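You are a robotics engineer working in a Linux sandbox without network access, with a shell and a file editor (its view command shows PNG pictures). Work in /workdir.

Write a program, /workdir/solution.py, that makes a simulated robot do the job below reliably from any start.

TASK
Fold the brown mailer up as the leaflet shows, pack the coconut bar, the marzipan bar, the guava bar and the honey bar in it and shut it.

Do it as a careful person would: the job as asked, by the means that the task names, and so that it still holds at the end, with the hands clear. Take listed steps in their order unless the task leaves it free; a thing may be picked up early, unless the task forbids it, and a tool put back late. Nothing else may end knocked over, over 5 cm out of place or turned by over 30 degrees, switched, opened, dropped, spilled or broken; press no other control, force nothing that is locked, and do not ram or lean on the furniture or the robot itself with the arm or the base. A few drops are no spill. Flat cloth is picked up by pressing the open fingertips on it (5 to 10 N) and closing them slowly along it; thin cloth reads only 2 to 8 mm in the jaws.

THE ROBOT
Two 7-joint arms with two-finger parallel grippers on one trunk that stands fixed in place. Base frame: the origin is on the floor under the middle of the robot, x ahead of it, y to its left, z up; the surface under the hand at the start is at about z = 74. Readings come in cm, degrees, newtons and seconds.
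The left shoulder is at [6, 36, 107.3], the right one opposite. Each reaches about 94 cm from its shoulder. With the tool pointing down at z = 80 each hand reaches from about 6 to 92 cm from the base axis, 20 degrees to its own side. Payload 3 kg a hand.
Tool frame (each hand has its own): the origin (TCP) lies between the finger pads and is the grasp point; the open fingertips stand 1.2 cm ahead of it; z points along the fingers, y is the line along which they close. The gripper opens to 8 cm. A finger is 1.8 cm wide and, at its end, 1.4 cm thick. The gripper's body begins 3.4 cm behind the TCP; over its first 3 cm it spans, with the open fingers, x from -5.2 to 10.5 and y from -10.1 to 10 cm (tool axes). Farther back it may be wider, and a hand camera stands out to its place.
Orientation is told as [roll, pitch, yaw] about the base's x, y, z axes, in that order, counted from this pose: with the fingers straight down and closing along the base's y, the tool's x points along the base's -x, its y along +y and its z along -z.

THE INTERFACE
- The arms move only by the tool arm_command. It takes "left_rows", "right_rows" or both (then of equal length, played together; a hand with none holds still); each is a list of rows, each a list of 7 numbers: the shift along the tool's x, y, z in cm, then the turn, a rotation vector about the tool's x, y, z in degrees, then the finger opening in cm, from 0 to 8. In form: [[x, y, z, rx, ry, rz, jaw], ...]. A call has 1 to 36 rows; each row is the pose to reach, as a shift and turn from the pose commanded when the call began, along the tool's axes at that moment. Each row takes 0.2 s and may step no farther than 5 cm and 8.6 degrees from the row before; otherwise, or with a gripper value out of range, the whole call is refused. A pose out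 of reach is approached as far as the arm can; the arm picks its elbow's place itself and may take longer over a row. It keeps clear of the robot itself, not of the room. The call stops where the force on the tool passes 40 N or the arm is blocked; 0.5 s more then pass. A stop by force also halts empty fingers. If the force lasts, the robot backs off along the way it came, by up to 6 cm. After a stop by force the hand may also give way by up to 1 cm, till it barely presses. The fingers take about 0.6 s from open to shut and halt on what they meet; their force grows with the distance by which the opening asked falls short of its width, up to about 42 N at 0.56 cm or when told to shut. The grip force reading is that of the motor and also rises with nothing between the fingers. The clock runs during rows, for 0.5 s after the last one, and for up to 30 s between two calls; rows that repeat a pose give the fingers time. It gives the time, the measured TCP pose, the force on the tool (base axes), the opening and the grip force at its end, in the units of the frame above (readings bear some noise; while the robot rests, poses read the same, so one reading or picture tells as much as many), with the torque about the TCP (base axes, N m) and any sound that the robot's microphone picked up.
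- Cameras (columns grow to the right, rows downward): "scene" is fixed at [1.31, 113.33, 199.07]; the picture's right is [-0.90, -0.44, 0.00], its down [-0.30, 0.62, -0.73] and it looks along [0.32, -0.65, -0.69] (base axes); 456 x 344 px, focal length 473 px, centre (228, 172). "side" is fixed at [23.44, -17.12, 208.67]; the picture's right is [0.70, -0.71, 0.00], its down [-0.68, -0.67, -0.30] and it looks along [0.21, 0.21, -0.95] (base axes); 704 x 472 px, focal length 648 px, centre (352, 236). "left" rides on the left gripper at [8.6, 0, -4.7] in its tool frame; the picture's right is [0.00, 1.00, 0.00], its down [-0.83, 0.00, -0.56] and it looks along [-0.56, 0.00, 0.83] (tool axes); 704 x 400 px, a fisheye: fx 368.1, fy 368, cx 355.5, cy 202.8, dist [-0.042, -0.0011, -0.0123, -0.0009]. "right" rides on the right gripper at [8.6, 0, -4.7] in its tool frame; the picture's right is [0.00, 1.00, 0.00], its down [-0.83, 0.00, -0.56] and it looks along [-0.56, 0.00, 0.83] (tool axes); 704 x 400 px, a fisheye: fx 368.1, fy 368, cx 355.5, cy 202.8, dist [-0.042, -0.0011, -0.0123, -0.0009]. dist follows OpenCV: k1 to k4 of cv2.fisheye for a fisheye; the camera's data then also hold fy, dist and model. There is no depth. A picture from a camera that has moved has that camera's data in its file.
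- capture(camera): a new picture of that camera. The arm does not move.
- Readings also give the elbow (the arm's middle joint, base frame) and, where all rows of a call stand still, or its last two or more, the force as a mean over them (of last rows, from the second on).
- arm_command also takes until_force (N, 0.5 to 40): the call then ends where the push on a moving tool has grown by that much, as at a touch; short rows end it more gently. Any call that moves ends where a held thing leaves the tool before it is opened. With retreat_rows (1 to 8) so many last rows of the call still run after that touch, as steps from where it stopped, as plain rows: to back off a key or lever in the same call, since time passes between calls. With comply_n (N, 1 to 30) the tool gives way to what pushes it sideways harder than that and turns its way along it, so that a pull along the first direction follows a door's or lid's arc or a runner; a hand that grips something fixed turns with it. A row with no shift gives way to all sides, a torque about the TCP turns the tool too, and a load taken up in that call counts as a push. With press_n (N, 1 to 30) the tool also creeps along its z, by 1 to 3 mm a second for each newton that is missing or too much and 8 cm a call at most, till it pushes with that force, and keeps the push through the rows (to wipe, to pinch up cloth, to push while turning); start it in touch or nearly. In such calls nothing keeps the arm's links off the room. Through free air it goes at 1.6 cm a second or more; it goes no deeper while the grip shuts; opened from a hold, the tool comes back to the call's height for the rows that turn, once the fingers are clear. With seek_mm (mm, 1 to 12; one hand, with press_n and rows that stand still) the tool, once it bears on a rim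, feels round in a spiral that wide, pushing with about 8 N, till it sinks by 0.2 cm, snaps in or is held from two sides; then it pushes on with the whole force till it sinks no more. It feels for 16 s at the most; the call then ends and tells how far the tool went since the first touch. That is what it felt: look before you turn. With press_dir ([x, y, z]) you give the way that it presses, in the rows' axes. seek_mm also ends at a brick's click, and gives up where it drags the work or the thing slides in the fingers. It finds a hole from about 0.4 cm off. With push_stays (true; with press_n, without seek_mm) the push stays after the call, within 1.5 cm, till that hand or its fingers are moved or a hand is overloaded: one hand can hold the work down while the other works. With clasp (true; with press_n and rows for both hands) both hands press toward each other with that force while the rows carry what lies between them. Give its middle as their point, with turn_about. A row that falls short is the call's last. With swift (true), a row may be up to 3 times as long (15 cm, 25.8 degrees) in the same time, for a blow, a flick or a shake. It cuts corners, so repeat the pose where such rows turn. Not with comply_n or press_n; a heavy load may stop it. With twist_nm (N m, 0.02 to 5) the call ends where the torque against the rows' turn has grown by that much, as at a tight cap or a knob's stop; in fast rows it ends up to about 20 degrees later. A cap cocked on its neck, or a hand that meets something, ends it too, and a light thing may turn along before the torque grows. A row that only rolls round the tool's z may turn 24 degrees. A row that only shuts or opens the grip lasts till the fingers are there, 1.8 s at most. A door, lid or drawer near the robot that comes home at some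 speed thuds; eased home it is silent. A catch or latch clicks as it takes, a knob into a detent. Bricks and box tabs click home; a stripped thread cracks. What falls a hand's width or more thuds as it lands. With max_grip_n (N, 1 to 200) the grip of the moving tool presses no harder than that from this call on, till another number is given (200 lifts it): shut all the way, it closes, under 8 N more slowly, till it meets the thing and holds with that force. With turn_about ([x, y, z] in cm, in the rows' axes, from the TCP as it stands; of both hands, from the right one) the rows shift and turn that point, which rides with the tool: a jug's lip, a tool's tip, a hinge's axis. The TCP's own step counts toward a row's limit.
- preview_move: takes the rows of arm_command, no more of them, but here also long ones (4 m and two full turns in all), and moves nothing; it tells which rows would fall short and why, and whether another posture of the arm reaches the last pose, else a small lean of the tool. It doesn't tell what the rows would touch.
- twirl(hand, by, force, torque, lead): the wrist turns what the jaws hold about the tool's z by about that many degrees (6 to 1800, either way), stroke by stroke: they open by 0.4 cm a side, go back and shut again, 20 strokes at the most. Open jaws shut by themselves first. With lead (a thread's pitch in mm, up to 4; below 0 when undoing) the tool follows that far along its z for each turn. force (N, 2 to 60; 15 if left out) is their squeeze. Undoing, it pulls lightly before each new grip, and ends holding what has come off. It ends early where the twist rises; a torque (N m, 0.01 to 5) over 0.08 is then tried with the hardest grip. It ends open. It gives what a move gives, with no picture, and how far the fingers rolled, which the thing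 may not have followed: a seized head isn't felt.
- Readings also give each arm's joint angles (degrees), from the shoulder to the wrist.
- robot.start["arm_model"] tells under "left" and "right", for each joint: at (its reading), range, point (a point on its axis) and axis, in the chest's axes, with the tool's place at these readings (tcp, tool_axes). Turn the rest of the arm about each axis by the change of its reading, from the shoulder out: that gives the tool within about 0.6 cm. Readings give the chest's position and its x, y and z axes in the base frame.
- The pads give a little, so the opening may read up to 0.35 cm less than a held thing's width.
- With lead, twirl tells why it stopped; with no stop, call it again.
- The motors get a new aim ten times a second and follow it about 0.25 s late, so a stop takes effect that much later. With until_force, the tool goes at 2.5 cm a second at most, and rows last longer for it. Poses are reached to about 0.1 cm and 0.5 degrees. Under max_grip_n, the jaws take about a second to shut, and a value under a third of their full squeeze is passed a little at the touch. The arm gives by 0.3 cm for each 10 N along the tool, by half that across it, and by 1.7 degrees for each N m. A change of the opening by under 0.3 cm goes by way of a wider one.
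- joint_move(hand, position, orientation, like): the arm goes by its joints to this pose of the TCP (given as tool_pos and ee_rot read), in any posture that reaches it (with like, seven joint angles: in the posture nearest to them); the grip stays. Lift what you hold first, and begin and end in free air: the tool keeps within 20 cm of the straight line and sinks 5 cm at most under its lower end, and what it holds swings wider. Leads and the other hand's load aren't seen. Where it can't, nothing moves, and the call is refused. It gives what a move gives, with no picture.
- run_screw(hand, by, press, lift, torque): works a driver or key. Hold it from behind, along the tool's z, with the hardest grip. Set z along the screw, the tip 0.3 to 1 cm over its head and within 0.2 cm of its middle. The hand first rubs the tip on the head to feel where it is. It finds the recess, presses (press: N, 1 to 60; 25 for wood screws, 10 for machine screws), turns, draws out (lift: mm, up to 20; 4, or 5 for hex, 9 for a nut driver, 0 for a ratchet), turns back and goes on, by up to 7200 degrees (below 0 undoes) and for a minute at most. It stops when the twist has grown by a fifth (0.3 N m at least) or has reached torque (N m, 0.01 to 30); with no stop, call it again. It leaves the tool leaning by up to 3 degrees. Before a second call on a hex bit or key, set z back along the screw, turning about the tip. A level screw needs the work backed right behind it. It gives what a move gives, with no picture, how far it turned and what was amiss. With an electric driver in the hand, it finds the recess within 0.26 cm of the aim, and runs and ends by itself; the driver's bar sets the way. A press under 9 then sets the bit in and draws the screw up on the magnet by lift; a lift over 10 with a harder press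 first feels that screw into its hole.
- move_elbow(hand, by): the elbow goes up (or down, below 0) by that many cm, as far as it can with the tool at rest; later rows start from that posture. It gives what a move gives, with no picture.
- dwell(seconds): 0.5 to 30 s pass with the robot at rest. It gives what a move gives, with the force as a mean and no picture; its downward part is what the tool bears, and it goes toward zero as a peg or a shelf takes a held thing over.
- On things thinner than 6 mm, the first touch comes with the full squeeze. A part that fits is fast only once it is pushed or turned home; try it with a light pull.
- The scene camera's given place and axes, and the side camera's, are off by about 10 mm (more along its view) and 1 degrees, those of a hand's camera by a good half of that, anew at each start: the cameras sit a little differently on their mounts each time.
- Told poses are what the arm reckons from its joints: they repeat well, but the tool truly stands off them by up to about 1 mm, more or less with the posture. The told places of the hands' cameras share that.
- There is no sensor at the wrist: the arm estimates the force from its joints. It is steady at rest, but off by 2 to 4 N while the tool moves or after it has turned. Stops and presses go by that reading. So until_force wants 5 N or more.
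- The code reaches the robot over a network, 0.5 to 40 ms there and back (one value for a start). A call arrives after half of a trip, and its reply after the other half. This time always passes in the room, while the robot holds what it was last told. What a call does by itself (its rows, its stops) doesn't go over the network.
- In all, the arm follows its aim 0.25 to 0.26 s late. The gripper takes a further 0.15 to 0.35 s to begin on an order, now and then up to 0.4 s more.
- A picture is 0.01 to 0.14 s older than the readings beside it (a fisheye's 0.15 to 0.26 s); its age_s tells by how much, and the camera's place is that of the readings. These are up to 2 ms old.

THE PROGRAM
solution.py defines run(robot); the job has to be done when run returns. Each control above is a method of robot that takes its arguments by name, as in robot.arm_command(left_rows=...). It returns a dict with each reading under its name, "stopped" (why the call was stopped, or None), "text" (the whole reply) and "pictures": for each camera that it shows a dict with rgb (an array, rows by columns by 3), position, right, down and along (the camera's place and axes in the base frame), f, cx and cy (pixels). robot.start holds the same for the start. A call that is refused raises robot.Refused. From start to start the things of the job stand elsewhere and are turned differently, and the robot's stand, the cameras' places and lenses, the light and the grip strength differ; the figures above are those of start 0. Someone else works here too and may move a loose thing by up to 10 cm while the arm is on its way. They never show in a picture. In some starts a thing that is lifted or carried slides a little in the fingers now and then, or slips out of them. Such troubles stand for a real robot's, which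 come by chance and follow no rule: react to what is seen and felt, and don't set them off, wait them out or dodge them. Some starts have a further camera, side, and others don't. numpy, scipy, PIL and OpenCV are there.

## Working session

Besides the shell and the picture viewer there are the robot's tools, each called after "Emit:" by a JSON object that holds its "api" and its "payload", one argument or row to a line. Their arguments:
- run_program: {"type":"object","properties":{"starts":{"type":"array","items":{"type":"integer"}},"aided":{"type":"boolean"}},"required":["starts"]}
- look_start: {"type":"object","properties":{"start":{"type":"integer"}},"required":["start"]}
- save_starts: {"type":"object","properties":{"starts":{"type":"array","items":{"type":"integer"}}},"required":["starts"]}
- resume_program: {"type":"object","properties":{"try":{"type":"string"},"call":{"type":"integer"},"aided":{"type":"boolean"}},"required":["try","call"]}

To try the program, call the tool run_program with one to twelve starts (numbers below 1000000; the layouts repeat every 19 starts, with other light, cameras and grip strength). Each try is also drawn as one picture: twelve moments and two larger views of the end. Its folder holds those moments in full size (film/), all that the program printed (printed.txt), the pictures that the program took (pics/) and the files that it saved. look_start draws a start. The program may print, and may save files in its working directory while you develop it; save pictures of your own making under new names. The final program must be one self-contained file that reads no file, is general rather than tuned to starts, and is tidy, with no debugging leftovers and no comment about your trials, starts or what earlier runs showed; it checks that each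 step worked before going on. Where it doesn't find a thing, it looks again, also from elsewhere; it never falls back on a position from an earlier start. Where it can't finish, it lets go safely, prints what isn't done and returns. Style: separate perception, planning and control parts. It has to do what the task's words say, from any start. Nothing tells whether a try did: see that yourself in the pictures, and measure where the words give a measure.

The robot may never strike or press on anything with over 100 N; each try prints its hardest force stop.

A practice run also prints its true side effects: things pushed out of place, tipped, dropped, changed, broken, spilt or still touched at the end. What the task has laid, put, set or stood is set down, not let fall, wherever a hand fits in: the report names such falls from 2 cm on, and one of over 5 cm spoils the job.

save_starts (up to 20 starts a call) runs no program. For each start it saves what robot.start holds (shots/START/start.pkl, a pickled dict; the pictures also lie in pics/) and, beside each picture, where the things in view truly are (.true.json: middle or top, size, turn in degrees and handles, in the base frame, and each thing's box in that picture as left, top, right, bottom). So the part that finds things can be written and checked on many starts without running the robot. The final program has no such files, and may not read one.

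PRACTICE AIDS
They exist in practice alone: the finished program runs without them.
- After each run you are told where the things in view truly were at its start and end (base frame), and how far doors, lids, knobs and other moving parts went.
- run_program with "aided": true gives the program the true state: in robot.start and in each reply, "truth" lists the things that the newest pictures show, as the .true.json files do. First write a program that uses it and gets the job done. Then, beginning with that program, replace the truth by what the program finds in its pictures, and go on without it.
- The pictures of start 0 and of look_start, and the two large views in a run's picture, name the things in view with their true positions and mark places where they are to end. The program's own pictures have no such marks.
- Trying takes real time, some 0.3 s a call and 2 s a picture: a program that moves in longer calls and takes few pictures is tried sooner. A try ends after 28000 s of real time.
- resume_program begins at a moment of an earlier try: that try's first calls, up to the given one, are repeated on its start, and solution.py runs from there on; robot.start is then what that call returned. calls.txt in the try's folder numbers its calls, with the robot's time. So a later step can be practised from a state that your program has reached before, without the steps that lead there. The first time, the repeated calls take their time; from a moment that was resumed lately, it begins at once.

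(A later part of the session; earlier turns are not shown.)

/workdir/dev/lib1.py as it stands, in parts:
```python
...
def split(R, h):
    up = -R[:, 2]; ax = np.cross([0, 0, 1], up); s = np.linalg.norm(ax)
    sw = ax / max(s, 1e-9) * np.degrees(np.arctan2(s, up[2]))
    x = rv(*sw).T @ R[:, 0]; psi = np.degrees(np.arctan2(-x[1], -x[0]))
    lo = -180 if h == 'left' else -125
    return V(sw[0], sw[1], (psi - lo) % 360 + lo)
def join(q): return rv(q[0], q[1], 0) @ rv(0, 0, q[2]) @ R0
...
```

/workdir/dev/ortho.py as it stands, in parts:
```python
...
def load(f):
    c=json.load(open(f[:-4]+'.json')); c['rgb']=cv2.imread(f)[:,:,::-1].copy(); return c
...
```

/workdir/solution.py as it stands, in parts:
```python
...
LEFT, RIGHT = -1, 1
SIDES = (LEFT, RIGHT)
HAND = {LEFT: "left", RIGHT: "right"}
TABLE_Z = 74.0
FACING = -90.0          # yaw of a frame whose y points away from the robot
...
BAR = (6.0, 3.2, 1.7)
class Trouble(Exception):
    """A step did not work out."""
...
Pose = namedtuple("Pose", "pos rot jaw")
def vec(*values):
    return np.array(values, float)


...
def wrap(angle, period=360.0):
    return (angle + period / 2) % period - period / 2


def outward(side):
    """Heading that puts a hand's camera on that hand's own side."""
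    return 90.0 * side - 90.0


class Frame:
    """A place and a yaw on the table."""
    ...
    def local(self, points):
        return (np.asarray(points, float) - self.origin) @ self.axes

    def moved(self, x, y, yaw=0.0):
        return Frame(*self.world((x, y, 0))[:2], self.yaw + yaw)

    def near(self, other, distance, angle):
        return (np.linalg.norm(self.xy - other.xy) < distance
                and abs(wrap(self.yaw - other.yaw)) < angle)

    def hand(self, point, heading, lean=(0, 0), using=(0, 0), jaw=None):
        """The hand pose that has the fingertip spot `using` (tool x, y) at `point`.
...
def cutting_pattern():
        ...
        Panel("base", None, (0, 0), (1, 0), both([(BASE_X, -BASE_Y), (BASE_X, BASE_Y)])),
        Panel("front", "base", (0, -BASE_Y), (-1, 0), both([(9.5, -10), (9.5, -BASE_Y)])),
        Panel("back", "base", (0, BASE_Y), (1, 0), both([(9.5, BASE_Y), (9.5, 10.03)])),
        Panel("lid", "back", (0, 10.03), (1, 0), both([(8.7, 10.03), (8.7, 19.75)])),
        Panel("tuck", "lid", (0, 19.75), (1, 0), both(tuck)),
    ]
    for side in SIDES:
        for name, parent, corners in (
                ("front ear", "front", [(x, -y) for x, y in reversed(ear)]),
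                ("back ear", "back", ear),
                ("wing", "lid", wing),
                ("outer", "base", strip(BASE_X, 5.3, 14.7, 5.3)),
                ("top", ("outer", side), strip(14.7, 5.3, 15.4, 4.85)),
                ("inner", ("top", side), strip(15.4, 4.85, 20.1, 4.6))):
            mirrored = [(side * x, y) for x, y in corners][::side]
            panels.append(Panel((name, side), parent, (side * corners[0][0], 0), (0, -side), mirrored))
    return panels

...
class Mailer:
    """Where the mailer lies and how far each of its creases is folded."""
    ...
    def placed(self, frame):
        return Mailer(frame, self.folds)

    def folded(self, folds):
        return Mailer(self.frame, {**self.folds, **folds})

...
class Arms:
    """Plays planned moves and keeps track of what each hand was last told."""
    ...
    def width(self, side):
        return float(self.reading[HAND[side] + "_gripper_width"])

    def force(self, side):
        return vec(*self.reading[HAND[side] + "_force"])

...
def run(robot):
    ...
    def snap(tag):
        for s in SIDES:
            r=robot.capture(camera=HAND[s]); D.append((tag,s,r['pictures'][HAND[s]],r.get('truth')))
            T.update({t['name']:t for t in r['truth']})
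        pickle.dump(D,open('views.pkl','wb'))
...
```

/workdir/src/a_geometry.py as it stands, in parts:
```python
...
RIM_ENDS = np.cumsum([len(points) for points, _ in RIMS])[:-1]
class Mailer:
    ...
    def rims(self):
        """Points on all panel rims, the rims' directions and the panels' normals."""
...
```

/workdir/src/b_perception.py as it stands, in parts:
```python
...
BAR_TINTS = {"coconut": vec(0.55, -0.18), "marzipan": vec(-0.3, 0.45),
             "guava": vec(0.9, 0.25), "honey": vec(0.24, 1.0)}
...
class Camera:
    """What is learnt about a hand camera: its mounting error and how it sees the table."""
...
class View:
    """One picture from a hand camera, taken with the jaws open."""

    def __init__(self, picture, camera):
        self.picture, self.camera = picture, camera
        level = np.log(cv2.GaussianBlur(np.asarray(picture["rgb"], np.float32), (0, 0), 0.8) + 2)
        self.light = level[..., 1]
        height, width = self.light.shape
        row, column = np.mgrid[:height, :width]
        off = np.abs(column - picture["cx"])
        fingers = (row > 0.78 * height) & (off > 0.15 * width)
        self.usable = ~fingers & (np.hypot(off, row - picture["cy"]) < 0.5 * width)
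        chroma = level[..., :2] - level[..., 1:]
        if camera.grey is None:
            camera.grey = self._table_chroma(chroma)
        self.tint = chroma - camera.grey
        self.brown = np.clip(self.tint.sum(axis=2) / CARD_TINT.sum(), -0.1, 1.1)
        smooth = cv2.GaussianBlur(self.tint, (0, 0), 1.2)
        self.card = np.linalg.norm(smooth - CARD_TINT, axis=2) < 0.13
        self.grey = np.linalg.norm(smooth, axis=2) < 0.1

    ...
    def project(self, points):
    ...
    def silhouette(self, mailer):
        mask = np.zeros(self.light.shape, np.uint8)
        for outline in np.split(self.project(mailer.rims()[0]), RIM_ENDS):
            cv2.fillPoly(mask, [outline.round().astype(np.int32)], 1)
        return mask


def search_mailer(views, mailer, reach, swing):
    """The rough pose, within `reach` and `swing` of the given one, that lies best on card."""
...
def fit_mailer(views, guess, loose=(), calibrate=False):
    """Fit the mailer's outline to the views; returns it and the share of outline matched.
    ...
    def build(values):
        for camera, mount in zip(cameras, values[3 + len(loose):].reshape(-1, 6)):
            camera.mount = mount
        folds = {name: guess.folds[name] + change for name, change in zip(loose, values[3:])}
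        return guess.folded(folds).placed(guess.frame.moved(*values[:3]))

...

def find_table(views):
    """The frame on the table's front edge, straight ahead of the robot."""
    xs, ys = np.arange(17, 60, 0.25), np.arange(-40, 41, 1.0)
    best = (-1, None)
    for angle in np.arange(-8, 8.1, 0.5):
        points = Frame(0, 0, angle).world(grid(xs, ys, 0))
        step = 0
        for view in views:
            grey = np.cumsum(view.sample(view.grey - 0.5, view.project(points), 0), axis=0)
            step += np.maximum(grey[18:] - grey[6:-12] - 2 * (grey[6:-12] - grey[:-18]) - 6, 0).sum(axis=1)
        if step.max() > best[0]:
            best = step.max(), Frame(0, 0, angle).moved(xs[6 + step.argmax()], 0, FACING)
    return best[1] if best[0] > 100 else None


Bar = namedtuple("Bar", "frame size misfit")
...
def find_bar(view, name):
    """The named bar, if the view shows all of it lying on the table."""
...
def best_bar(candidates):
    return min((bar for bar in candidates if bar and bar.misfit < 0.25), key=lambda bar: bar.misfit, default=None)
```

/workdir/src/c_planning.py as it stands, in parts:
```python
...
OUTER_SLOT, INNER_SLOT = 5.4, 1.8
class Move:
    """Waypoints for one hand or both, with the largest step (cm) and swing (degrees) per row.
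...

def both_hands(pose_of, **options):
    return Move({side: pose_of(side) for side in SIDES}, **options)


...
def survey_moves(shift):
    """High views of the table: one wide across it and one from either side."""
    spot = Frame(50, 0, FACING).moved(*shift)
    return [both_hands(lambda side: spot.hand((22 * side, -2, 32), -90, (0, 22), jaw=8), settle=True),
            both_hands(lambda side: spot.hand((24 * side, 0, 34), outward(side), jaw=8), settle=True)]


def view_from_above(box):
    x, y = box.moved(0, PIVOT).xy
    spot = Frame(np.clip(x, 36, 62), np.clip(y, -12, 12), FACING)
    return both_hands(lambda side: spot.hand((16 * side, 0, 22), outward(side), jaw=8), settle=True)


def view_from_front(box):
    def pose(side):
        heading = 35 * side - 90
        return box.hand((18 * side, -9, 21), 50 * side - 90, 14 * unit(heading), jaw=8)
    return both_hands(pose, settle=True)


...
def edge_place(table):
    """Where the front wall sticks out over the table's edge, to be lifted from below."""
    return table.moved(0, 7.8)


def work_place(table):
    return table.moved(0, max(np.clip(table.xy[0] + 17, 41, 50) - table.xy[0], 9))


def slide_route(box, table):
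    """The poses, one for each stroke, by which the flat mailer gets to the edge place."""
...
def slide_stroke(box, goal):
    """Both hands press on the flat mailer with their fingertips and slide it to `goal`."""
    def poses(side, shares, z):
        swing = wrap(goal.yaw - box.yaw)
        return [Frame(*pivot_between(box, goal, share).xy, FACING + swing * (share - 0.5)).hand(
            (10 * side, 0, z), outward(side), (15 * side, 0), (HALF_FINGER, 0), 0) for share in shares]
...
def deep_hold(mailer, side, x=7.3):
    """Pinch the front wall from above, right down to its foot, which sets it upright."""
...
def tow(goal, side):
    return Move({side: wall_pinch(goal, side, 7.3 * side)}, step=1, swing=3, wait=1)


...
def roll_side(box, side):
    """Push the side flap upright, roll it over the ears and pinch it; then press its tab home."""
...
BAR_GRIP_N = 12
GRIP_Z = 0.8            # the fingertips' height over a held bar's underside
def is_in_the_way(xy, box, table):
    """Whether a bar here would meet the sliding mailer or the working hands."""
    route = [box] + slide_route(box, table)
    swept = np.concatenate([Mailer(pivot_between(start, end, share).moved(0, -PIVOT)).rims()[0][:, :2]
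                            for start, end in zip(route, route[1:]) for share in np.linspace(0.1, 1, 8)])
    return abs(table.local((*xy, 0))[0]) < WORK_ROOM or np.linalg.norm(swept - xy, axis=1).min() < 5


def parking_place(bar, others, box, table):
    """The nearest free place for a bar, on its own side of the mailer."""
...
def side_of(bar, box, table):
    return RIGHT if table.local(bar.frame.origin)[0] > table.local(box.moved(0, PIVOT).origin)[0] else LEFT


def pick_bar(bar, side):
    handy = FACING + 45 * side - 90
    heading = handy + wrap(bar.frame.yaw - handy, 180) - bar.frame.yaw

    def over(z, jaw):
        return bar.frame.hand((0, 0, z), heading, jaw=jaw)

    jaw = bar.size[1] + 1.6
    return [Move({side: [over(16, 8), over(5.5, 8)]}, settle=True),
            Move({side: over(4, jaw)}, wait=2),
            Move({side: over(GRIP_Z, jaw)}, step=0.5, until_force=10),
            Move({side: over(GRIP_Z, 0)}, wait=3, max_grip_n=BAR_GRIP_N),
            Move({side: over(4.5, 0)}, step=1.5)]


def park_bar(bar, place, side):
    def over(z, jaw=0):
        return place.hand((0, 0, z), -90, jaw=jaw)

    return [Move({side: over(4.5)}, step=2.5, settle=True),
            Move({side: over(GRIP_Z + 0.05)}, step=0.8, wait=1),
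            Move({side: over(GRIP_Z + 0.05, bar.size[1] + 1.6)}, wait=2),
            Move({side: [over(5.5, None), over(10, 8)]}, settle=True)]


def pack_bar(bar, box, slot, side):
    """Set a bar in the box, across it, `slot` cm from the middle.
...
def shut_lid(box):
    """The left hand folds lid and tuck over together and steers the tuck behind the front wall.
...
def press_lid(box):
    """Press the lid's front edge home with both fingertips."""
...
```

```bash
cd /workdir && python3 - <<'E'
s=open('src/b_perception.py').read()
s=s.replace('''def find_table(views):''','''def search_fold(views, mailer, name):
    """The mailer with this crease at the angle whose silhouette covers card rather than table."""
    def score(angle):
        trial = mailer.folded({name: angle})
        masks = [(view.silhouette(trial) > 0) & view.usable for view in views]
        cover = sum(int(view.card[mask].sum()) - int(view.grey[mask].sum()) for view, mask in zip(views, masks))
        return cover - 3 * abs(angle - mailer.folds[name])
    return mailer.folded({name: max(range(0, 111, 5), key=score)})


def find_table(views):''')
open('src/b_perception.py','w').write(s)
E
cat > src/e_job.py <<'E'


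# ----------------------------------------------------------------------------
# The job
# ----------------------------------------------------------------------------

ATTEMPTS = 3
GOOD_MATCH = 0.55
SURVEY_SHIFTS = ((0, 0), (8, -9), (-8, 6))


def require(condition, otherwise):
    if not condition:
        raise Trouble(otherwise)


class Job:
    """Runs the steps in order. Each step checks its result and can be done over."""

    def __init__(self, robot):
        self.robot = robot
        self.arms = Arms(robot)
        self.cameras = {side: Camera() for side in SIDES}
        self.table = None
        self.mailer = None
        self.bars = {}
        self.slots = {}
        self.releases = {}

    @property
    def box(self):
        return self.mailer.frame

    def steps(self):
        return [
            ("find the mailer and the bars", self.survey),
            ("make room on the table", self.make_room),
            ("crease the front wall", self.crease_front),
            ("crease the back wall", self.crease_back),
            ("raise the back wall", self.raise_back),
            *[(f"{what} on the {HAND[side]}", partial(step, side)) for side in (RIGHT, LEFT)
              for what, step in (("fold the ears", self.fold_ears), ("raise the flap", self.raise_side))],
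            *[(f"lock the {HAND[side]} wall", partial(self.lock_side, side)) for side in (RIGHT, LEFT)],
            *[(f"pack the {name} bar", partial(self.pack, name)) for name in BAR_TINTS],
            ("fold the tuck flap", self.crease_tuck),
            *[(f"fold the {HAND[side]} wing", partial(self.crease_wing, side)) for side in (RIGHT, LEFT)],
            ("shut the lid", self.shut)]

    def run(self):
        steps = self.steps()
        for index, (title, step) in enumerate(steps):
            if not self.attempt(title, step):
                print("Not done:", "; ".join(title for title, _ in steps[index:]))
                return
        print("Done: the four bars are in the shut mailer.")

    def attempt(self, title, step):
        for _ in range(ATTEMPTS):
            try:
                step()
                return True
            except (Trouble, self.robot.Refused) as trouble:
                print(f"Could not {title}: {trouble}")
                self.back_off()
        return False

    # Hands ---------------------------------------------------------------------

    def back_off(self):
        """Let go of everything and take both hands clear."""
        self.releases.clear()
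        for move in back_off({side: self.arms.pose(side) for side in SIDES}):
            try:
                self.arms.do(move)
            except (Trouble, self.robot.Refused) as trouble:
                print("Could not back off all the way:", trouble)

    def approach(self, plan):
        """Play a plan's first move, and plan anew till the mailer is still where it was."""
        for _ in range(ATTEMPTS):
            before = self.box
            self.arms.do(plan()[0])
            mailer, match = fit_mailer(self.views(), self.mailer)
            if match > GOOD_MATCH and mailer.frame.near(before, 0.6, 2.5):
                break
            self.inspect()
            if self.box.near(before, 0.6, 2.5):
                self.arms.do(plan()[0])
                break
        self.arms.do(*plan()[1:])

    def hold(self, kind, side, **options):
        """Have this hand, and only this one, hold the mailer."""
        if side not in self.releases:
            if self.releases:
                self.arms.do(*kind(self.mailer, side, **options).take)
            else:
                self.approach(lambda: kind(self.mailer, side, **options).take)
            self.releases[side] = kind(self.mailer, side, **options).release
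            if kind is not ear_hold:
                require(0.1 < self.arms.width(side) < 1.0, "the front wall is not between the fingers")
        self.release(-side)

    def release(self, *sides):
        for side in sides:
            self.arms.do(*self.releases.pop(side, ()))

    def hold_at_work_place(self, side):
        goal = work_place(self.table)
        self.hold(deep_hold, side)
        if not self.box.near(goal, 3, 5):
            self.arms.do(tow(goal, side))
            self.mailer = self.mailer.placed(goal)
            self.releases[side] = deep_hold(self.mailer, side).release
            self.inspect()

    # Eyes ----------------------------------------------------------------------

    def views(self, sides=SIDES):
        return [View(self.robot.capture(camera=HAND[side])["pictures"][HAND[side]], self.cameras[side],
                     self.arms.width(side)) for side in sides]

    def inspect(self, expected=()):
        """Measure the mailer with the free hands' cameras; `expected` gives creases just worked on."""
        expected = dict(expected)
        mailer = self.mailer.folded(expected)
        free = [side for side in SIDES if side not in self.releases]
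        upright = mailer.folds["back"] > 45 and self.box.xy[0] > 38
        self.arms.do((view_from_front if upright else view_from_above)(self.box, free))
        self.mailer, match = track_mailer(self.views(free), mailer, ["front", *expected])
        require(match > GOOD_MATCH, "the mailer does not look as it should")

    def confirm(self, name, usual, least):
        self.inspect({name: usual})
        require(self.mailer.folds[name] > least, "the fold did not stay")

    def look_for_bars(self, names):
        missing = list(names)
        for move in itertools.chain(*map(survey_moves, SURVEY_SHIFTS)):
            if missing:
                self.arms.do(move)
                missing = self.note_bars(self.views(), missing)
        require(not missing, "not in sight: the bar of " + " and of ".join(missing))

    def note_bars(self, views, names):
        """Remember where the views show these bars; returns the names of those not shown."""
        found = {name: best_bar(find_bar(view, name) for view in views) for name in names}
        self.bars.update({name: bar for name, bar in found.items() if bar})
        return [name for name, bar in found.items() if not bar]

    # Steps ---------------------------------------------------------------------

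    def survey(self):
        for shift in SURVEY_SHIFTS:
            views = []
            for move in survey_moves(shift):
                self.arms.do(move)
                views += self.views()
            mailer = search_mailer(views[-2:], Mailer(Frame(54, -6, 0)), (26, 34), 180)
            mailer, match = fit_mailer(views, mailer, calibrate=True)
            if match > 0.75:
                break
        require(match > 0.75, "the flat mailer is not in sight")
        self.arms.do(view_from_above(mailer.frame, SIDES))
        views += self.views()
        self.mailer, _ = fit_mailer(views, mailer, calibrate=True)
        self.table = find_table(views)
        require(self.table, "the table's edge is not in sight")
        self.look_for_bars(self.note_bars(views, BAR_TINTS))

    def pick(self, name):
        """Pick a bar up, checking its place from just above it; returns the hand that has it."""
        for _ in range(2 * ATTEMPTS):
            bar = self.bars[name]
            side = side_of(bar, self.box, self.table)
            self.arms.do(*reach_bar(bar, side, {hand: self.arms.aim[hand] for hand in SIDES}))
            if self.note_bars(self.views([side]), [name]):
                self.look_for_bars([name])
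            elif np.linalg.norm(self.bars[name].frame.xy - bar.frame.xy) < 2:
                bar = self.bars[name]
                require(self.arms.do(*pick_bar(bar, side)), "the fingers met something beside the bar")
                self.check_grip(name, side)
                return side
        raise Trouble("the bar does not stay in one place")

    def check_grip(self, name, side):
        require(abs(self.arms.width(side) - self.bars[name].size[1]) < 0.6, "the bar is not between the fingers")

    def set_down(self, name, side, moves):
        for move in moves[:2]:
            self.arms.do(move)
            self.check_grip(name, side)
        self.arms.do(*moves[2:])

    def make_room(self):
        for name in sorted(self.bars, key=lambda name: -abs(self.bars[name].frame.xy[1])):
            if is_in_the_way(self.bars[name].frame.xy, self.box, self.table):
                side = self.pick(name)
                bar, others = self.bars[name], [bar for other, bar in self.bars.items() if other != name]
                place = parking_place(bar, others, self.box, self.table)
                self.set_down(name, side, park_bar(bar, place, side))
                self.bars[name] = bar._replace(frame=place)

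    def slide_to_edge(self):
        self.inspect()
        for _ in range(10):
            if self.box.near(edge_place(self.table), 0.7, 3):
                return
            self.approach(lambda: slide_stroke(self.box, slide_route(self.box, self.table)[0]))
            self.mailer = self.mailer.placed(slide_route(self.box, self.table)[0])
            self.inspect()
        raise Trouble("the mailer does not slide to the table's edge")

    def crease_front(self):
        self.slide_to_edge()
        self.arms.do(*crease_front(self.box))
        self.confirm("front", 50, 25)

    def crease_back(self):
        self.hold(deep_hold, LEFT, x=3)
        self.arms.do(*crease_back(self.box))
        self.release(LEFT)
        self.confirm("back", 25, 15)

    def raise_back(self):
        self.arms.do(*raise_back(self.box))
        self.confirm("back", 65, 50)

    def fold_ears(self, side):
        self.hold_at_work_place(-side)
        self.arms.do(*fold_ears(self.box, side))
        ears = ("front ear", side), ("back ear", side)
        self.inspect(dict.fromkeys(ears, 85))
        require(all(self.mailer.folds[ear] > 55 for ear in ears), "an ear did not stay folded")

    def raise_side(self, side):
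        self.hold_at_work_place(-side)
        self.arms.do(*raise_side(self.box, side))
        self.confirm(("outer", side), 25, 14)

    def lock_side(self, side):
        self.hold(ear_hold if side == RIGHT else deep_hold, -side)
        self.arms.do(*roll_side(self.box, side))
        self.mailer = self.mailer.folded(dict.fromkeys(
            ["front", "back", *((name, side) for name in ("front ear", "back ear", "outer", "top", "inner"))], 89))
        self.confirm(("outer", side), 89, 80)

    def pack(self, name):
        self.release(*SIDES)
        self.inspect()
        side = self.pick(name)
        slot = next(x * side for x in (OUTER_SLOT, INNER_SLOT, -OUTER_SLOT, -INNER_SLOT)
                    if x * side not in self.slots.values())
        self.set_down(name, side, pack_bar(self.bars[name], self.box, slot, side))
        self.slots[name] = slot

    def crease_tuck(self):
        self.inspect()
        self.hold(leaning_hold, LEFT)
        self.arms.do(*crease_tuck(self.box))
        self.confirm("tuck", 45, 25)

    def crease_wing(self, side):
        self.release(side)
        self.hold(leaning_hold if side == RIGHT else frontal_hold, -side)
        self.arms.do(*crease_wing(self.box, side))
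        self.confirm(("wing", side), 95, 75)

    def shut(self):
        self.release(*SIDES)
        self.inspect()
        self.arms.do(*shut_lid(self.box))
        self.mailer = self.mailer.folded({"tuck": 90})
        self.confirm("lid", 88, 75)
        for move in press_lid(self.box):
            self.arms.do(move)
        self.confirm("lid", 90, 86)


def run(robot):
    Job(robot).run()
E
python3 - <<'E'
s=open('/workdir/src/b_perception.py').read()
s=s.replace('''    """One picture from a hand camera, taken with the jaws open."""

    def __init__(self, picture, camera):''','''    """One picture from a hand camera, sorted by colour; `jaw` tells where the fingers are in it."""

    def __init__(self, picture, camera, jaw=8):''')
s=s.replace("(off > 0.15 * width)","(off > 0.025 * (jaw - 2) * width)")
s=s.replace('''def find_table(views):''','''def track_mailer(views, mailer, changed):
    """Fit the mailer near where it was, or else further off; the `changed` creases are sought first."""
    best = (mailer, 0)
    for lost in (False, True):
        guess = search_mailer(views, mailer, (12, 12), 30) if lost else mailer
        for name in changed:
            guess = search_fold(views, guess, name)
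        loose = {name: 6 if name in changed else 2.5 for name in guess.folds}
        best = max(best, fit_mailer(views, guess, loose), key=lambda fit: fit[1])
        if best[1] > 0.7:
            break
    return best


def find_table(views):''')
open('/workdir/src/b_perception.py','w').write(s)
s=open('/workdir/src/c_planning.py').read()
s=s.replace('''def both_hands(pose_of, **options):
    return Move({side: pose_of(side) for side in SIDES}, **options)''','''def both_hands(pose_of, sides=SIDES, **options):
    return Move({side: pose_of(side) for side in sides}, **options)''')
s=s.replace("def view_from_above(box):","def view_from_above(box, sides):").replace("outward(side), jaw=8), settle=True)\n\n\ndef view_from_front(box):","outward(side), jaw=8), sides, settle=True)\n\n\ndef view_from_front(box, sides):").replace("both_hands(pose, settle=True)","both_hands(pose, sides, settle=True)")
a=s.index('def pick_bar'); b=s.index('def park_bar')
s=s[:a]+'''def over_bar(bar, side, z, jaw):
    handy = FACING + 45 * side - 90
    return bar.frame.hand((0, 0, z), handy + wrap(bar.frame.yaw - handy, 180) - bar.frame.yaw, jaw=jaw)


def reach_bar(bar, side, poses):
    """Take the other hand out of the way, and this one high over everything to just above the bar."""
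    x, y = bar.frame.xy
    aside = Frame(45, side * max(side * y + 35, 24), FACING).hand((0, 0, 22), -45 * side - 90, jaw=8)
    here = poses[side]
    up = here._replace(pos=vec(*here.pos[:2], max(here.pos[2], TABLE_Z + 14)))
    return [Move({-side: aside, side: [up, over_bar(bar, side, 16, 8), over_bar(bar, side, 5.5, 8)]}, settle=True)]


def pick_bar(bar, side):
    over = partial(over_bar, bar, side)
    jaw = bar.size[1] + 1.6
    return [Move({side: over(4, jaw)}, wait=2),
            Move({side: over(GRIP_Z, jaw)}, step=0.5, until_force=10),
            Move({side: over(GRIP_Z, 0)}, wait=3, max_grip_n=BAR_GRIP_N),
            Move({side: over(4.5, 0)}, step=1.5)]


'''+s[b:]
s=s.replace("    x, y = bar.frame.xy\n    aside = Frame(45, side * max(side * y + 35, 24)","    aside = Frame(45, side * max(side * bar.frame.xy[1] + 35, 24)")
open('/workdir/src/c_planning.py','w').write(s)
E
cat > src/dbg.py <<'E'


# ---- development only ----
import builtins, pickle, os, sys, traceback, time
def print(*a, **k):
    with open('log.txt', 'a') as f: builtins.print(*a, file=f, **k)
np.set_printoptions(precision=1, suppress=True, linewidth=200)
LONG = {'front wall': 'front', 'back wall': 'back', 'lid': 'lid', 'tuck flap': 'tuck'}
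for s_ in SIDES:
    for a_, b_ in (('front ear', 'front ear'), ('back ear', 'back ear'), ('outer wall', 'outer'), ('wall top', 'top'), ('inner wall', 'inner'), ('lid wing', 'wing')):
        LONG[HAND[s_] + ' ' + a_] = (b_, s_)
def short(n): return n[0].upper() if isinstance(n, str) else HAND[n[1]][0] + ''.join(w[0] for w in n[0].split())
def fmt(a): return '[' + ','.join(f'{x:.1f}' for x in a) + ']'
class Spy:
    def __init__(s, robot):
        s.r = robot; s.start = robot.start; s.Refused = robot.Refused; s.n = 0; s.T = {}; s.age = {}; s.see(robot.start)
    def see(s, r):
        for t in r.get('truth') or []: s.T[t['name']] = t; s.age[t['name']] = s.n
        return r
    def capture(s, **k): s.n += 1; return s.see(s.r.capture(**k))
    def __getattr__(s, name):
        def call(**k):
            s.n += 1; r = s.see(getattr(s.r, name)(**k))
            odd = [l[:170] for l in r['text'].split('\n') if not l.startswith(('clock', 'left_', 'right_', 'chest', 'left joints', 'right joints')) and 'stops so far' not in l and 'mean' not in l]
            if odd: print('  !!', s.n, odd)
            return r
        return call
    def frame(s):
        m = s.T.get('brown mailer')
        if not m: return None
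        d = [wrap(np.degrees(np.arctan2(t['axis'][1], t['axis'][0])) - m['yaw'], 90) for n, t in s.T.items() if 'axis' in t and abs(t['axis'][2]) < .03 and 'ear' not in n and 'wing' not in n and s.age[n] == s.age['brown mailer']]
        return Frame(*m['centre'][:2], m['yaw'] + np.mean(d + [0]))
    def folds(s): return {LONG[n[13:]]: t['now'] for n, t in s.T.items() if 'now' in t}
def rel(a, b): return fmt([*a.local(b.origin)[:2], wrap(b.yaw - a.yaw)])
class Stop(Exception): pass
def run(robot):
    global require, track_mailer
    spy = Spy(robot); job = Job(spy); arms = job.arms; first = 0
    if STATE:
        first, spy.n, d, aim = pickle.loads(STATE); arms.aim = {s: Pose(*p) for s, p in aim.items()}
        job.table = Frame(*d['table']); job.mailer = Mailer(Frame(*d['box']), d['folds']); job.slots = d['slots']
        job.bars = {n: Bar(Frame(*f), z, 0) for n, (f, z) in d['bars'].items()}
        for s, (m, g) in d['cams'].items(): job.cameras[s].mount, job.cameras[s].grey = m, g
        job.releases = {s: [Move({h: [Pose(*p) for p in ps] for h, ps in m['paths'].items()}, m['step'], m['swing'], m['wait'], m['settle'], **m['options']) for m in ms] for s, ms in d['rel'].items()}
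    f3 = lambda f: (*f.xy, f.yaw)
    def save(i):
        if job.table: pickle.dump((i, spy.n, dict(table=f3(job.table), box=f3(job.box), folds=job.mailer.folds, slots=job.slots, bars={n: (f3(b.frame), b.size) for n, b in job.bars.items()}, cams={s: (c.mount, c.grey) for s, c in job.cameras.items()},
            rel={s: [{**vars(m), 'paths': {h: list(map(tuple, ps)) for h, ps in m.paths.items()}} for m in ms] for s, ms in job.releases.items()}), {s: tuple(p) for s, p in arms.aim.items()}), open(f'state{i}.pkl', 'wb'))
    do0 = arms.do; last = {}
    def do(*moves):
        for i, m in enumerate(moves):
            try: ok = do0(m)
            finally:
                if job.mailer:
                    F = spy.frame(); fo = spy.folds(); ch = ' '.join(f'{short(k)}={v:.0f}' for k, v in fo.items() if abs(v - last.get(k, 0)) > 1.5); last.update({k: v for k, v in fo.items() if abs(v - last.get(k, 0)) > 1.5})
                    print(f'    .{spy.n}/{i}', *[f"{HAND[s][0]}{np.round(arms.force(s) @ job.box.axes).astype(int).tolist()}j{arms.width(s):.2f}".replace(' ', '') for s in SIDES], rel(job.box, F) if F else '', ch)
            if not ok: return False
        return True
    arms.do = do
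    tm0 = track_mailer
    def track_mailer(views, mailer, changed):
        t = time.process_time(); M, q = tm0(views, mailer, changed); F = spy.frame(); fo = spy.folds()
        pickle.dump(([({**v.picture, 'rgb': cv2.imencode('.png', v.picture['rgb'])[1]}, v.camera.mount, v.camera.grey) for v in views], f3(mailer.frame), mailer.folds, changed, F and f3(F), fo), open(f'look{spy.n:03d}.pkl', 'wb'))
        print(f'  look {spy.n} q={q:.2f} {time.process_time()-t:.0f}s moved', rel(mailer.frame, M.frame), 'err ' + rel(F, M.frame) if F else '', *[f'{short(k)}={v:.0f}' + (f'({fo[k]:.0f})' if k in fo else '') for k, v in M.folds.items() if k in changed or abs(v - fo.get(k, mailer.folds[k])) > 5])
        return M, q
    if LENIENT:
        def require(c, o):
            if not c: print('  FAILED CHECK', o)
    try:
        for i, (title, step) in list(enumerate(job.steps()))[first:LAST + 1]:
            save(i); print(f'== {i} {title} call {spy.n} t={arms.reading["clock"]:.0f}')
            if STRICT: step()
            elif not job.attempt(title, step): print('GAVE UP'); break
            if i == 0: print('  table', fmt(f3(job.table)), 'box', fmt(f3(job.box)))
            if 'bar' in title and spy.frame(): print('  bars', *[n[0] + fmt([*spy.frame().local(t['centre']), wrap(t['yaw'] - spy.frame().yaw - 90, 180)]) for n, t in spy.T.items() if n[:-4] in job.slots])
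        else: save(i + 1); print('== end call', spy.n, 't', arms.reading['clock'])
    except Exception:
        print(traceback.format_exc()[-700:]); spy.capture(camera='left'); spy.capture(camera='right')
    print('  folds', *[f'{short(k)}={v:.0f}' for k, v in spy.folds().items()])
E
cat > dev/build.py <<'E'
# usage: build.py [final] [last=N] [strict=1] [lenient=1] [state=path]
import sys,pickle
o=dict(a.split('=') for a in sys.argv[1:] if '=' in a)
s=''.join(open(f'/workdir/src/{f}.py').read() for f in('a_geometry','b_perception','c_planning','d_control','e_job'))
if 'final' not in sys.argv:
    st=open(o['state'],'rb').read() if 'state' in o else None
    if st: print('resume at step, call',pickle.loads(st)[:2])
    s+=open('/workdir/src/dbg.py').read()+f"\nLAST={o.get('last',99)}\nSTRICT={o.get('strict',0)}\nLENIENT={o.get('lenient',0)}\nSTATE={st!r}\n"
open('/workdir/solution.py','w').write(s); compile(s,'s','exec')
E
cat > dev/plans.py <<'E'
# smoke test of all plans
for f in('a_geometry','b_perception','c_planning','d_control','e_job'): exec(open(f'/workdir/src/{f}.py').read())
import pickle
class R:
    start=pickle.load(open('/workdir/shots/0/start.pkl','rb')); rows=0
    def arm_command(s,**k):
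        for h in('left_rows','right_rows'):
            if h in k:
                a=np.array([[0]*7]+k[h]); r=Rotation.from_rotvec(a[:,3:6],degrees=True)
                assert np.linalg.norm(np.diff(a[:,:3],axis=0),axis=1).max()<5 and np.degrees((r[:-1].inv()*r[1:]).magnitude()).max()<8.6,(np.degrees((r[:-1].inv()*r[1:]).magnitude()).max())
                n=len(k[h])
        s.rows+=n; return {**s.start,'text':'','stopped':None}
r=R(); A=Arms(r); A._adopt=lambda s:None
T=Frame(30,0,-90); B=work_place(T); M=Mailer(B); bar=Bar(Frame(50,30,20),vec(*BAR),0)
P=[survey_moves((0,0)),slide_stroke(B,B.moved(3,3,60)),crease_front(B),crease_back(B),raise_back(B),crease_tuck(B),shut_lid(B),press_lid(B),back_off(A.aim)]
for s in SIDES:
    P+=[sum(k(M,s),[]) for k in(deep_hold,ear_hold,leaning_hold,frontal_hold)]+[f(B,s) for f in(fold_ears,raise_side,roll_side,crease_wing)]+[reach_bar(bar,s,A.aim),pick_bar(bar,s),park_bar(bar,parking_place(bar,[],B,T),s),pack_bar(bar,B,5.4*s,s)]
for p in P: A.do(*p); A.do(view_from_front(B,SIDES))
print('ok',r.rows*.2)
E
python3 dev/plans.py
```

```text
ok 420.0
```

```bash
cd /workdir && python3 dev/build.py strict=1 lenient=1
cat > dev/log.sh <<'E'
# usage: log.sh [all] : summary of last batch
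cd /workdir; n=$(ls runs | tail -1 | cut -d_ -f1); for d in runs/${n}_*; do echo "#### $d"; grep -v '^    \.' $d/log.txt | cut -c1-${1:-200}; grep -A12 Traceback $d/printed.txt; done; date
E
```

```text
(no output)
```

Emit:
{"api": "run_program", "payload": {
  "starts": [0,2],
  "aided": true
}}

```text
start 0: the program ran to its end; ended at 94 s after 51 calls; force stops 0; side effects: none; picture: runs/041_start0/film.png
truly, at the start (base frame, cm): brown mailer middle [46.9, 6.9, 74.1], turned -70.0 degrees; coconut bar middle [59.1, 29.3, 74.8], turned 174.0 degrees; brown mailer inside top [47.3, 7.1, 74.3], turned -70.0 degrees; marzipan bar middle [47.0, 33.0, 74.8], turned 114.0 degrees; guava bar middle [51.0, -27.0, 74.8], turned 122.0 degrees; honey bar middle [74.7, -16.6, 74.8], turned -131.0 degrees; brown mailer left back ear middle [49.8, 20.5, 74.1], turned to 0.0 degrees (shut 90.0, open 0.0); brown mailer left lid wing middle [57.5, 22.0, 74.1], turned to 0.0 degrees (shut 90.0, open 0.0); brown mailer left inner wall middle [40.7, 23.6, 74.1], turned to 0.0 degrees (shut 90.0, open 0.0); brown mailer left wall top middle [41.6, 21.1, 74.1], turned to 0.0 degrees (shut 90.0, open 0.0); brown mailer left outer wall middle [42.6, 18.5, 74.1], turned to -0.0 degrees (shut 90.0, open 0.0); brown mailer right inner wall middle [53.1, -9.7, 74.1], turned to 0.0 degrees (shut 90.0, open 0.0); brown mailer right wall top middle [52.2, -7.2, 74.1], turned to 0.0 degrees (shut 90.0, open 0.0); brown mailer left front ear middle [35.8, 15.3, 74.1], turned to -0.0 degrees (shut 90.0, open 0.0); brown mailer back wall middle [54.0, 9.6, 74.1], turned to -0.0 degrees (shut 90.0, open 0.0); brown mailer lid middle [61.0, 12.2, 74.1], turned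 to -0.0 degrees (shut 90.0, open 0.0)
truly, at the end (base frame, cm): brown mailer middle [46.9, 6.9, 74.1], turned -70.0 degrees; coconut bar middle [58.4, 33.5, 74.8], turned -179.0 degrees; brown mailer inside top [47.3, 7.1, 74.3], turned -70.0 degrees; marzipan bar middle [47.0, 33.0, 74.8], turned 114.0 degrees; guava bar middle [51.0, -27.0, 74.8], turned 122.0 degrees; honey bar middle [74.7, -16.6, 74.8], turned -131.0 degrees; brown mailer left back ear middle [49.8, 20.5, 74.1], turned to 0.0 degrees (shut 90.0, open 0.0); brown mailer left outer wall middle [42.6, 18.5, 74.1], turned to -0.0 degrees (shut 90.0, open 0.0); brown mailer left wall top middle [41.6, 21.1, 74.1], turned to 0.0 degrees (shut 90.0, open 0.0); brown mailer left inner wall middle [40.7, 23.6, 74.1], turned to 0.0 degrees (shut 90.0, open 0.0); brown mailer left lid wing middle [57.5, 22.0, 74.1], turned to 0.0 degrees (shut 90.0, open 0.0); brown mailer right inner wall middle [53.1, -9.7, 74.1], turned to 0.0 degrees (shut 90.0, open 0.0); brown mailer back wall middle [54.0, 9.6, 74.1], turned to -0.0 degrees (shut 90.0, open 0.0); brown mailer left front ear middle [35.8, 15.3, 74.1], turned to -0.0 degrees (shut 90.0, open 0.0); brown mailer right wall top middle [52.2, -7.2, 74.1], turned to 0.0 degrees (shut 90.0, open 0.0); brown mailer right front ear middle [44.0, -6.6, 74.1], turned to -0.0 degrees (shut 90.0, open 0.0)
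truly, parts that move: brown mailer left back ear turns from 90 (shut) to 0 (open) degrees: 0 at the start, 0 to 0 on the way, 0 at the end; brown mailer left lid wing turns from 90 (shut) to 0 (open) degrees: 0 at the start, 0 to 0 on the way, 0 at the end; brown mailer left inner wall turns from 90 (shut) to 0 (open) degrees: 0 at the start, 0 to 0 on the way, 0 at the end; brown mailer left wall top turns from 90 (shut) to 0 (open) degrees: 0 at the start, 0 to 0 on the way, 0 at the end; brown mailer left outer wall turns from 90 (shut) to 0 (open) degrees: -0 at the start, -0 to -0 on the way, -0 at the end; brown mailer right inner wall turns from 90 (shut) to 0 (open) degrees: 0 at the start, 0 to 0 on the way, 0 at the end; brown mailer right wall top turns from 90 (shut) to 0 (open) degrees: 0 at the start, 0 to 0 on the way, 0 at the end; brown mailer left front ear turns from 90 (shut) to 0 (open) degrees: -0 at the start, -0 to -0 on the way, -0 at the end

start 2: the program ran to its end; ended at 11 s after 11 calls; force stops 0; side effects: none; picture: runs/041_start2/film.png
truly, at the start (base frame, cm): brown mailer middle [41.3, -8.8, 74.1], turned 48.0 degrees; coconut bar middle [45.4, 18.2, 74.8], turned -131.0 degrees; brown mailer inside top [41.0, -8.5, 74.3], turned 48.0 degrees; marzipan bar middle [42.6, 32.0, 74.8], turned -54.0 degrees; guava bar middle [33.6, -31.0, 74.8], turned 166.0 degrees; honey bar middle [44.3, -29.1, 74.8], turned -20.0 degrees; brown mailer right inner wall middle [53.3, 4.3, 74.1], turned to 0.0 degrees (shut 90.0, open 0.0); brown mailer right wall top middle [51.5, 2.3, 74.1], turned to -0.0 degrees (shut 90.0, open 0.0); brown mailer right back ear middle [43.7, 4.9, 74.1], turned to 0.0 degrees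 (shut 90.0, open 0.0); brown mailer right outer wall middle [49.6, 0.3, 74.1], turned to -0.0 degrees (shut 90.0, open 0.0); brown mailer right lid wing middle [37.2, 9.1, 74.1], turned to 0.0 degrees (shut 90.0, open 0.0); brown mailer left front ear middle [38.9, -22.5, 74.1], turned to -0.0 degrees (shut 90.0, open 0.0); brown mailer front wall middle [46.9, -13.9, 74.1], turned to 0.0 degrees (shut 90.0, open 0.0); brown mailer right front ear middle [54.7, -5.2, 74.1], turned to -0.0 degrees (shut 90.0, open 0.0); brown mailer left outer wall middle [33.0, -17.9, 74.1], turned to -0.0 degrees (shut 90.0, open 0.0); brown mailer left wall top middle [31.1, -19.9, 74.1], turned to 0.0 degrees (shut 90.0, open 0.0)
truly, at the end (base frame, cm): brown mailer middle [41.3, -8.8, 74.1], turned 48.0 degrees; coconut bar middle [45.4, 18.2, 74.8], turned -131.0 degrees; brown mailer inside top [41.0, -8.5, 74.3], turned 48.0 degrees; marzipan bar middle [42.6, 32.0, 74.8], turned -54.0 degrees; guava bar middle [33.6, -31.0, 74.8], turned 166.0 degrees; honey bar middle [44.3, -29.1, 74.8], turned -20.0 degrees; brown mailer left front ear middle [38.9, -22.5, 74.1], turned to -0.0 degrees (shut 90.0, open 0.0); brown mailer right lid wing middle [37.2, 9.1, 74.1], turned to 0.0 degrees (shut 90.0, open 0.0); brown mailer right back ear middle [43.7, 4.9, 74.1], turned to 0.0 degrees (shut 90.0, open 0.0); brown mailer left outer wall middle [33.0, -17.9, 74.1], turned to -0.0 degrees (shut 90.0, open 0.0); brown mailer left wall top middle [31.1, -19.9, 74.1], turned to 0.0 degrees (shut 90.0, open 0.0); brown mailer left inner wall middle [29.3, -21.9, 74.1], turned to 0.0 degrees (shut 90.0, open 0.0); brown mailer front wall middle [46.9, -13.9, 74.1], turned to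 0.0 degrees (shut 90.0, open 0.0); brown mailer lid middle [30.2, 1.4, 74.1], turned to -0.0 degrees (shut 90.0, open 0.0); brown mailer back wall middle [35.7, -3.7, 74.1], turned to -0.0 degrees (shut 90.0, open 0.0); brown mailer right outer wall middle [49.6, 0.3, 74.1], turned to -0.0 degrees (shut 90.0, open 0.0)
truly, parts that move: brown mailer right inner wall turns from 90 (shut) to 0 (open) degrees: 0 at the start, 0 to 0 on the way, 0 at the end; brown mailer right wall top turns from 90 (shut) to 0 (open) degrees: -0 at the start, -0 to -0 on the way, -0 at the end; brown mailer right back ear turns from 90 (shut) to 0 (open) degrees: 0 at the start, 0 to 0 on the way, 0 at the end; brown mailer right outer wall turns from 90 (shut) to 0 (open) degrees: -0 at the start, -0 to -0 on the way, -0 at the end; brown mailer right lid wing turns from 90 (shut) to 0 (open) degrees: 0 at the start, 0 to 0 on the way, 0 at the end; brown mailer left front ear turns from 90 (shut) to 0 (open) degrees: -0 at the start, -0 to -0 on the way, -0 at the end; brown mailer front wall turns from 90 (shut) to 0 (open) degrees: 0 at the start, 0 to 0 on the way, 0 at the end; brown mailer right front ear turns from 90 (shut) to 0 (open) degrees: -0 at the start, -0 to -0 on the way, -0 at the end
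```

```bash
cd /workdir && sh dev/log.sh
```

```text
#### runs/041_start0
== 0 find the mailer and the bars call 0 t=0
  table [34.7,0.3,-89.5] box [46.9,7.0,-69.7]
  bars
== 1 make room on the table call 9 t=9
Traceback (most recent call last):
  File "solution.py", line 1422, in run
    if STRICT: step()
               ~~~~^^
  File "solution.py", line 1267, in make_room
    side = self.pick(name)
  File "solution.py", line 1253, in pick
    raise Trouble("the bar does not stay in one place")
<run_path>.Trouble: the bar does not stay in one place

  folds lbe=0 lw=0 li=0 lt=0 lo=-0 ri=0 rt=0 lfe=-0 B=-0 L=-0 ro=-0 rfe=-0 rbe=0 T=-0 rw=0
#### runs/041_start2
== 0 find the mailer and the bars call 0 t=0
  table [25.0,0.2,-89.5] box [41.3,-8.8,47.6]
  bars
== 1 make room on the table call 9 t=9
Traceback (most recent call last):
  File "solution.py", line 1422, in run
    if STRICT: step()
               ~~~~^^
  File "solution.py", line 1266, in make_room
    if is_in_the_way(self.bars[name].frame.xy, self.box, self.table):
       ~~~~~~~~~~~~~^^^^^^^^^^^^^^^^^^^^^^^^^^^^^^^^^^^^^^^^^^^^^^^^
  File "solution.py", line 763, in is_in_the_way
    route = [box] + slide_route(box, table)
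                    ~~~~~~~~~~~^^^^^^^^^^^^
  File "solution.py", line 535, in slide_route
    return route[box.near(route[0], 2.5, 1):]
           ~~~~~^^^^^^^^^^^^^^^^^^^^^^^^^^^^^
TypeError: slice indices must be integers or None or have an __index__ method

  folds ri=0 rt=-0 rbe=0 ro=-0 rw=0 lfe=-0 F=0 rfe=-0 lo=-0 lt=0 li=0 L=-0 B=-0
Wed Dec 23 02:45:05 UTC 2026
```

```bash
cd /workdir && ls runs/041_start0/pics | grep png | tr '\n' ' '; cat dev/mont.py; python3 dev/mont.py v/a.png 2 600 runs/041_start0/pics/01[18]_left.png
```

```text
000_left.png 000_right.png 000_scene.png 000_side.png 002_left.png 003_right.png 006_left.png 007_right.png 009_left.png 010_right.png 013_left.png 026_right.png 028_left.png 029_right.png 032_right.png 034_left.png 035_right.png 038_right.png 040_left.png 041_right.png 044_right.png 046_left.png 047_right.png 050_right.png 052_left.png 053_right.png 056_right.png 058_left.png 059_right.png 060_left.png 061_right.png #!/usr/bin/env python3
# usage: mont.py out cols width files...   (hand camera pictures are turned by 180 deg)
import sys,cv2,numpy as np,os
out,cols,w=sys.argv[1],int(sys.argv[2]),int(sys.argv[3]); ims=[]
for f in sys.argv[4:]:
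    im=cv2.imread(f)
    if f.endswith(('_left.png','_right.png')): im=im[::-1,::-1]
    im=cv2.resize(im,(w,int(im.shape[0]*w/im.shape[1])),interpolation=cv2.INTER_AREA if w<im.shape[1] else cv2.INTER_CUBIC)
    cv2.putText(im,os.path.basename(f)[:-4],(5,16),0,.5,(0,255,255),1); ims.append(im)
h=max(i.shape[0] for i in ims); ims=[np.pad(i,((0,h-i.shape[0]),(0,0),(0,0))) for i in ims]
while len(ims)%cols: ims.append(ims[0]*0)
cv2.imwrite(out,np.vstack([np.hstack(ims[i:i+cols]) for i in range(0,len(ims),cols)]))[ WARN:0@0.006] global loadsave.cpp:275 findDecoder imread_('runs/041_start0/pics/01[18]_left.png'): can't open/read file: check file path/integrity
Traceback (most recent call last):
  File "/workdir/dev/mont.py", line 7, in <module>
    if f.endswith(('_left.png','_right.png')): im=im[::-1,::-1]
                                                  ~~^^^^^^^^^^^
TypeError: 'NoneType' object is not subscriptable
```

```bash
cd /workdir && python3 dev/mont.py v/a.png 2 600 runs/041_start0/pics/{013_left,026_right}.png; head -30 runs/041_start0/log.txt | cut -c1-120
```

```text
== 0 find the mailer and the bars call 0 t=0
  table [34.7,0.3,-89.5] box [46.9,7.0,-69.7]
  bars
== 1 make room on the table call 9 t=9
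    .10/0 l[0,-1,1]j8.01 r[1,1,0]j8.01 [0.1,-0.0,0.0] 
    .12/0 l[0,-1,2]j4.80 r[0,0,0]j8.01 [0.1,-0.0,0.0] 
    .13/1 l[1,0,-1]j4.80 r[1,0,0]j8.01 [0.1,-0.0,0.0] 
    .14/2 l[2,0,-2]j3.17 r[0,0,0]j8.01 [0.1,-0.0,0.0] 
    .15/3 l[1,1,-2]j3.17 r[1,0,0]j8.01 [0.1,-0.0,0.0] 
    .16/0 l[1,2,-2]j3.17 r[0,0,1]j8.01 [0.1,-0.0,0.1] 
    .17/0 l[1,0,-1]j3.17 r[1,1,1]j8.01 [0.1,-0.0,0.1] 
    .18/0 l[1,0,-1]j4.75 r[1,1,1]j8.01 [0.1,-0.0,0.1] 
    .19/1 l[1,0,-2]j7.96 r[1,0,0]j8.01 [0.1,-0.0,0.1] 
    .20/0 l[0,0,-1]j7.96 r[2,1,0]j8.01 [0.1,-0.0,0.0] 
    .22/0 l[1,1,-3]j7.96 r[1,0,0]j8.01 [0.1,-0.0,0.0] 
    .25/0 l[0,0,-2]j7.96 r[3,2,2]j8.01 [0.1,-0.0,0.0] 
    .27/0 l[0,0,-2]j7.96 r[1,-1,0]j8.01 [0.1,-0.0,0.1] 
    .30/0 l[0,-1,-1]j7.96 r[2,1,1]j8.01 [0.1,-0.0,0.0] 
    .32/0 l[0,1,-1]j7.96 r[1,0,1]j8.01 [0.1,-0.0,0.1] 
    .35/0 l[1,0,-1]j7.96 r[2,3,2]j8.01 [0.1,-0.0,0.0] 
    .37/0 l[2,1,-1]j7.96 r[1,0,0]j8.01 [0.1,-0.0,0.1] 
    .40/0 l[1,0,0]j7.96 r[3,1,0]j8.01 [0.1,-0.0,0.0] 
    .42/0 l[0,1,-2]j7.96 r[3,0,1]j8.01 [0.1,-0.0,0.1] 
    .45/0 l[1,1,0]j7.96 r[1,2,1]j8.01 [0.1,-0.0,0.0] 
    .47/0 l[1,1,-1]j7.96 r[1,-2,1]j8.01 [0.1,-0.0,0.0] 
Traceback (most recent call last):
  File "solution.py", line 1422, in run
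    if STRICT: step()
               ~~~~^^
  File "solution.py", line 1267, in make_room
```

View /workdir/v/a.png

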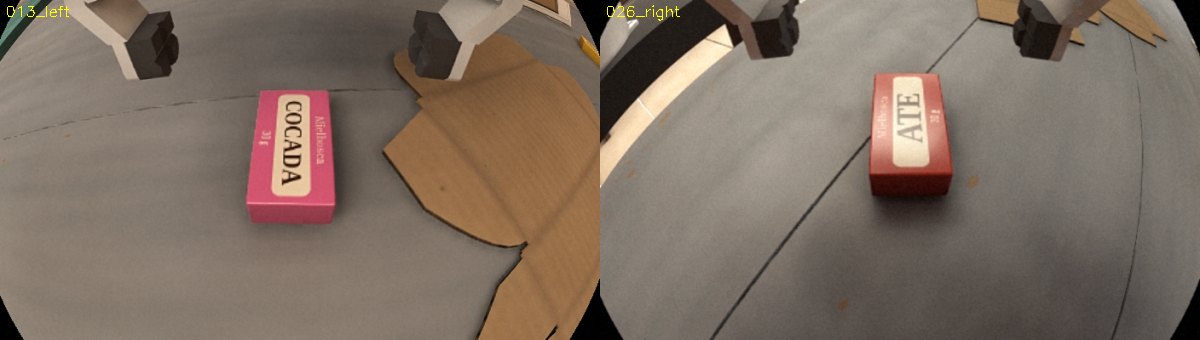

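```bash
cd /workdir && cat > dev/h.py <<'E'
import pickle,time,sys,json,glob,os
for f in 'a_geometry','b_perception','c_planning','d_control': exec(open(f'/workdir/src/{f}.py').read())
np.set_printoptions(precision=2,suppress=True,linewidth=200)
def pic(f):
    d=json.load(open(f[:-4]+'.json')); d={k:np.array(v) if isinstance(v,list) else v for k,v in d.items()}; d['rgb']=cv2.imread(f)[...,::-1]; return d
def cams(run):
    f=sorted(glob.glob(run+'/state*.pkl'))[0]; out={}
    for s,(m,g) in pickle.load(open(f,'rb'))[2]['cams'].items(): c=Camera(); c.mount,c.grey=m,g; out[s]=c
    return out
def view(f,jaw=8): return View(pic(f),cams(f.split('/pics')[0])[LEFT if 'left' in f else RIGHT],jaw)
def look(f):
    vs,fr,folds,changed,F,fo=pickle.load(open(f,'rb')); V=[]
    for p,m,g in vs:
        c=Camera(); c.mount,c.grey=m,g; V.append(View({**p,'rgb':cv2.imdecode(p['rgb'],1)},c))
    return V,Mailer(Frame(*fr),folds),changed,F and Mailer(Frame(*F),fo)
def draw(v,*Ms):
    im=np.ascontiguousarray(v.picture['rgb'][...,::-1])
    for M,c in zip(Ms,((255,255,0),(0,255,0))):
        for o in np.split(v.project(M.rims()[0]),RIM_ENDS): cv2.polylines(im,[(o*8).round().astype(np.int32)],True,c,1,cv2.LINE_AA,3)
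    return im[::-1,::-1]
E
python3 - <<'E'
exec(open('dev/h.py').read())
v=view('runs/041_start0/pics/026_right.png')
for r in range(175,315,12): print(r,v.tint[r,305],v.tint[r,378],v.picture['rgb'][r,305])
print(v.tint[100,200],v.tint[300,250],v.tint[100,500])
E
```

```text
175 [1.3  0.21] [1.35 0.27] [42 10  6]
187 [1.29 0.15] [1.23 0.38] [50 11  8]
199 [0.77 0.12] [0.59 0.12] [162  72  59]
211 [0.63 0.08] [0.48 0.06] [172  86  75]
223 [0.46 0.07] [0.3  0.05] [191 115  99]
235 [0.38 0.06] [0.22 0.03] [201 130 115]
247 [0.32 0.05] [0.17 0.03] [211 145 128]
259 [0.31 0.08] [0.16 0.03] [201 139 118]
271 [0.39 0.07] [0.26 0.03] [196 126 108]
283 [0.55 0.08] [0.31 0.04] [190 106  91]
295 [0.57 0.07] [0.37 0.06] [171  86  74]
307 [0.26 0.03] [0.45 0.07] [157 116 105]
[ 0.01 -0.02] [-0.  0.] [ 0.03 -0.03]
```

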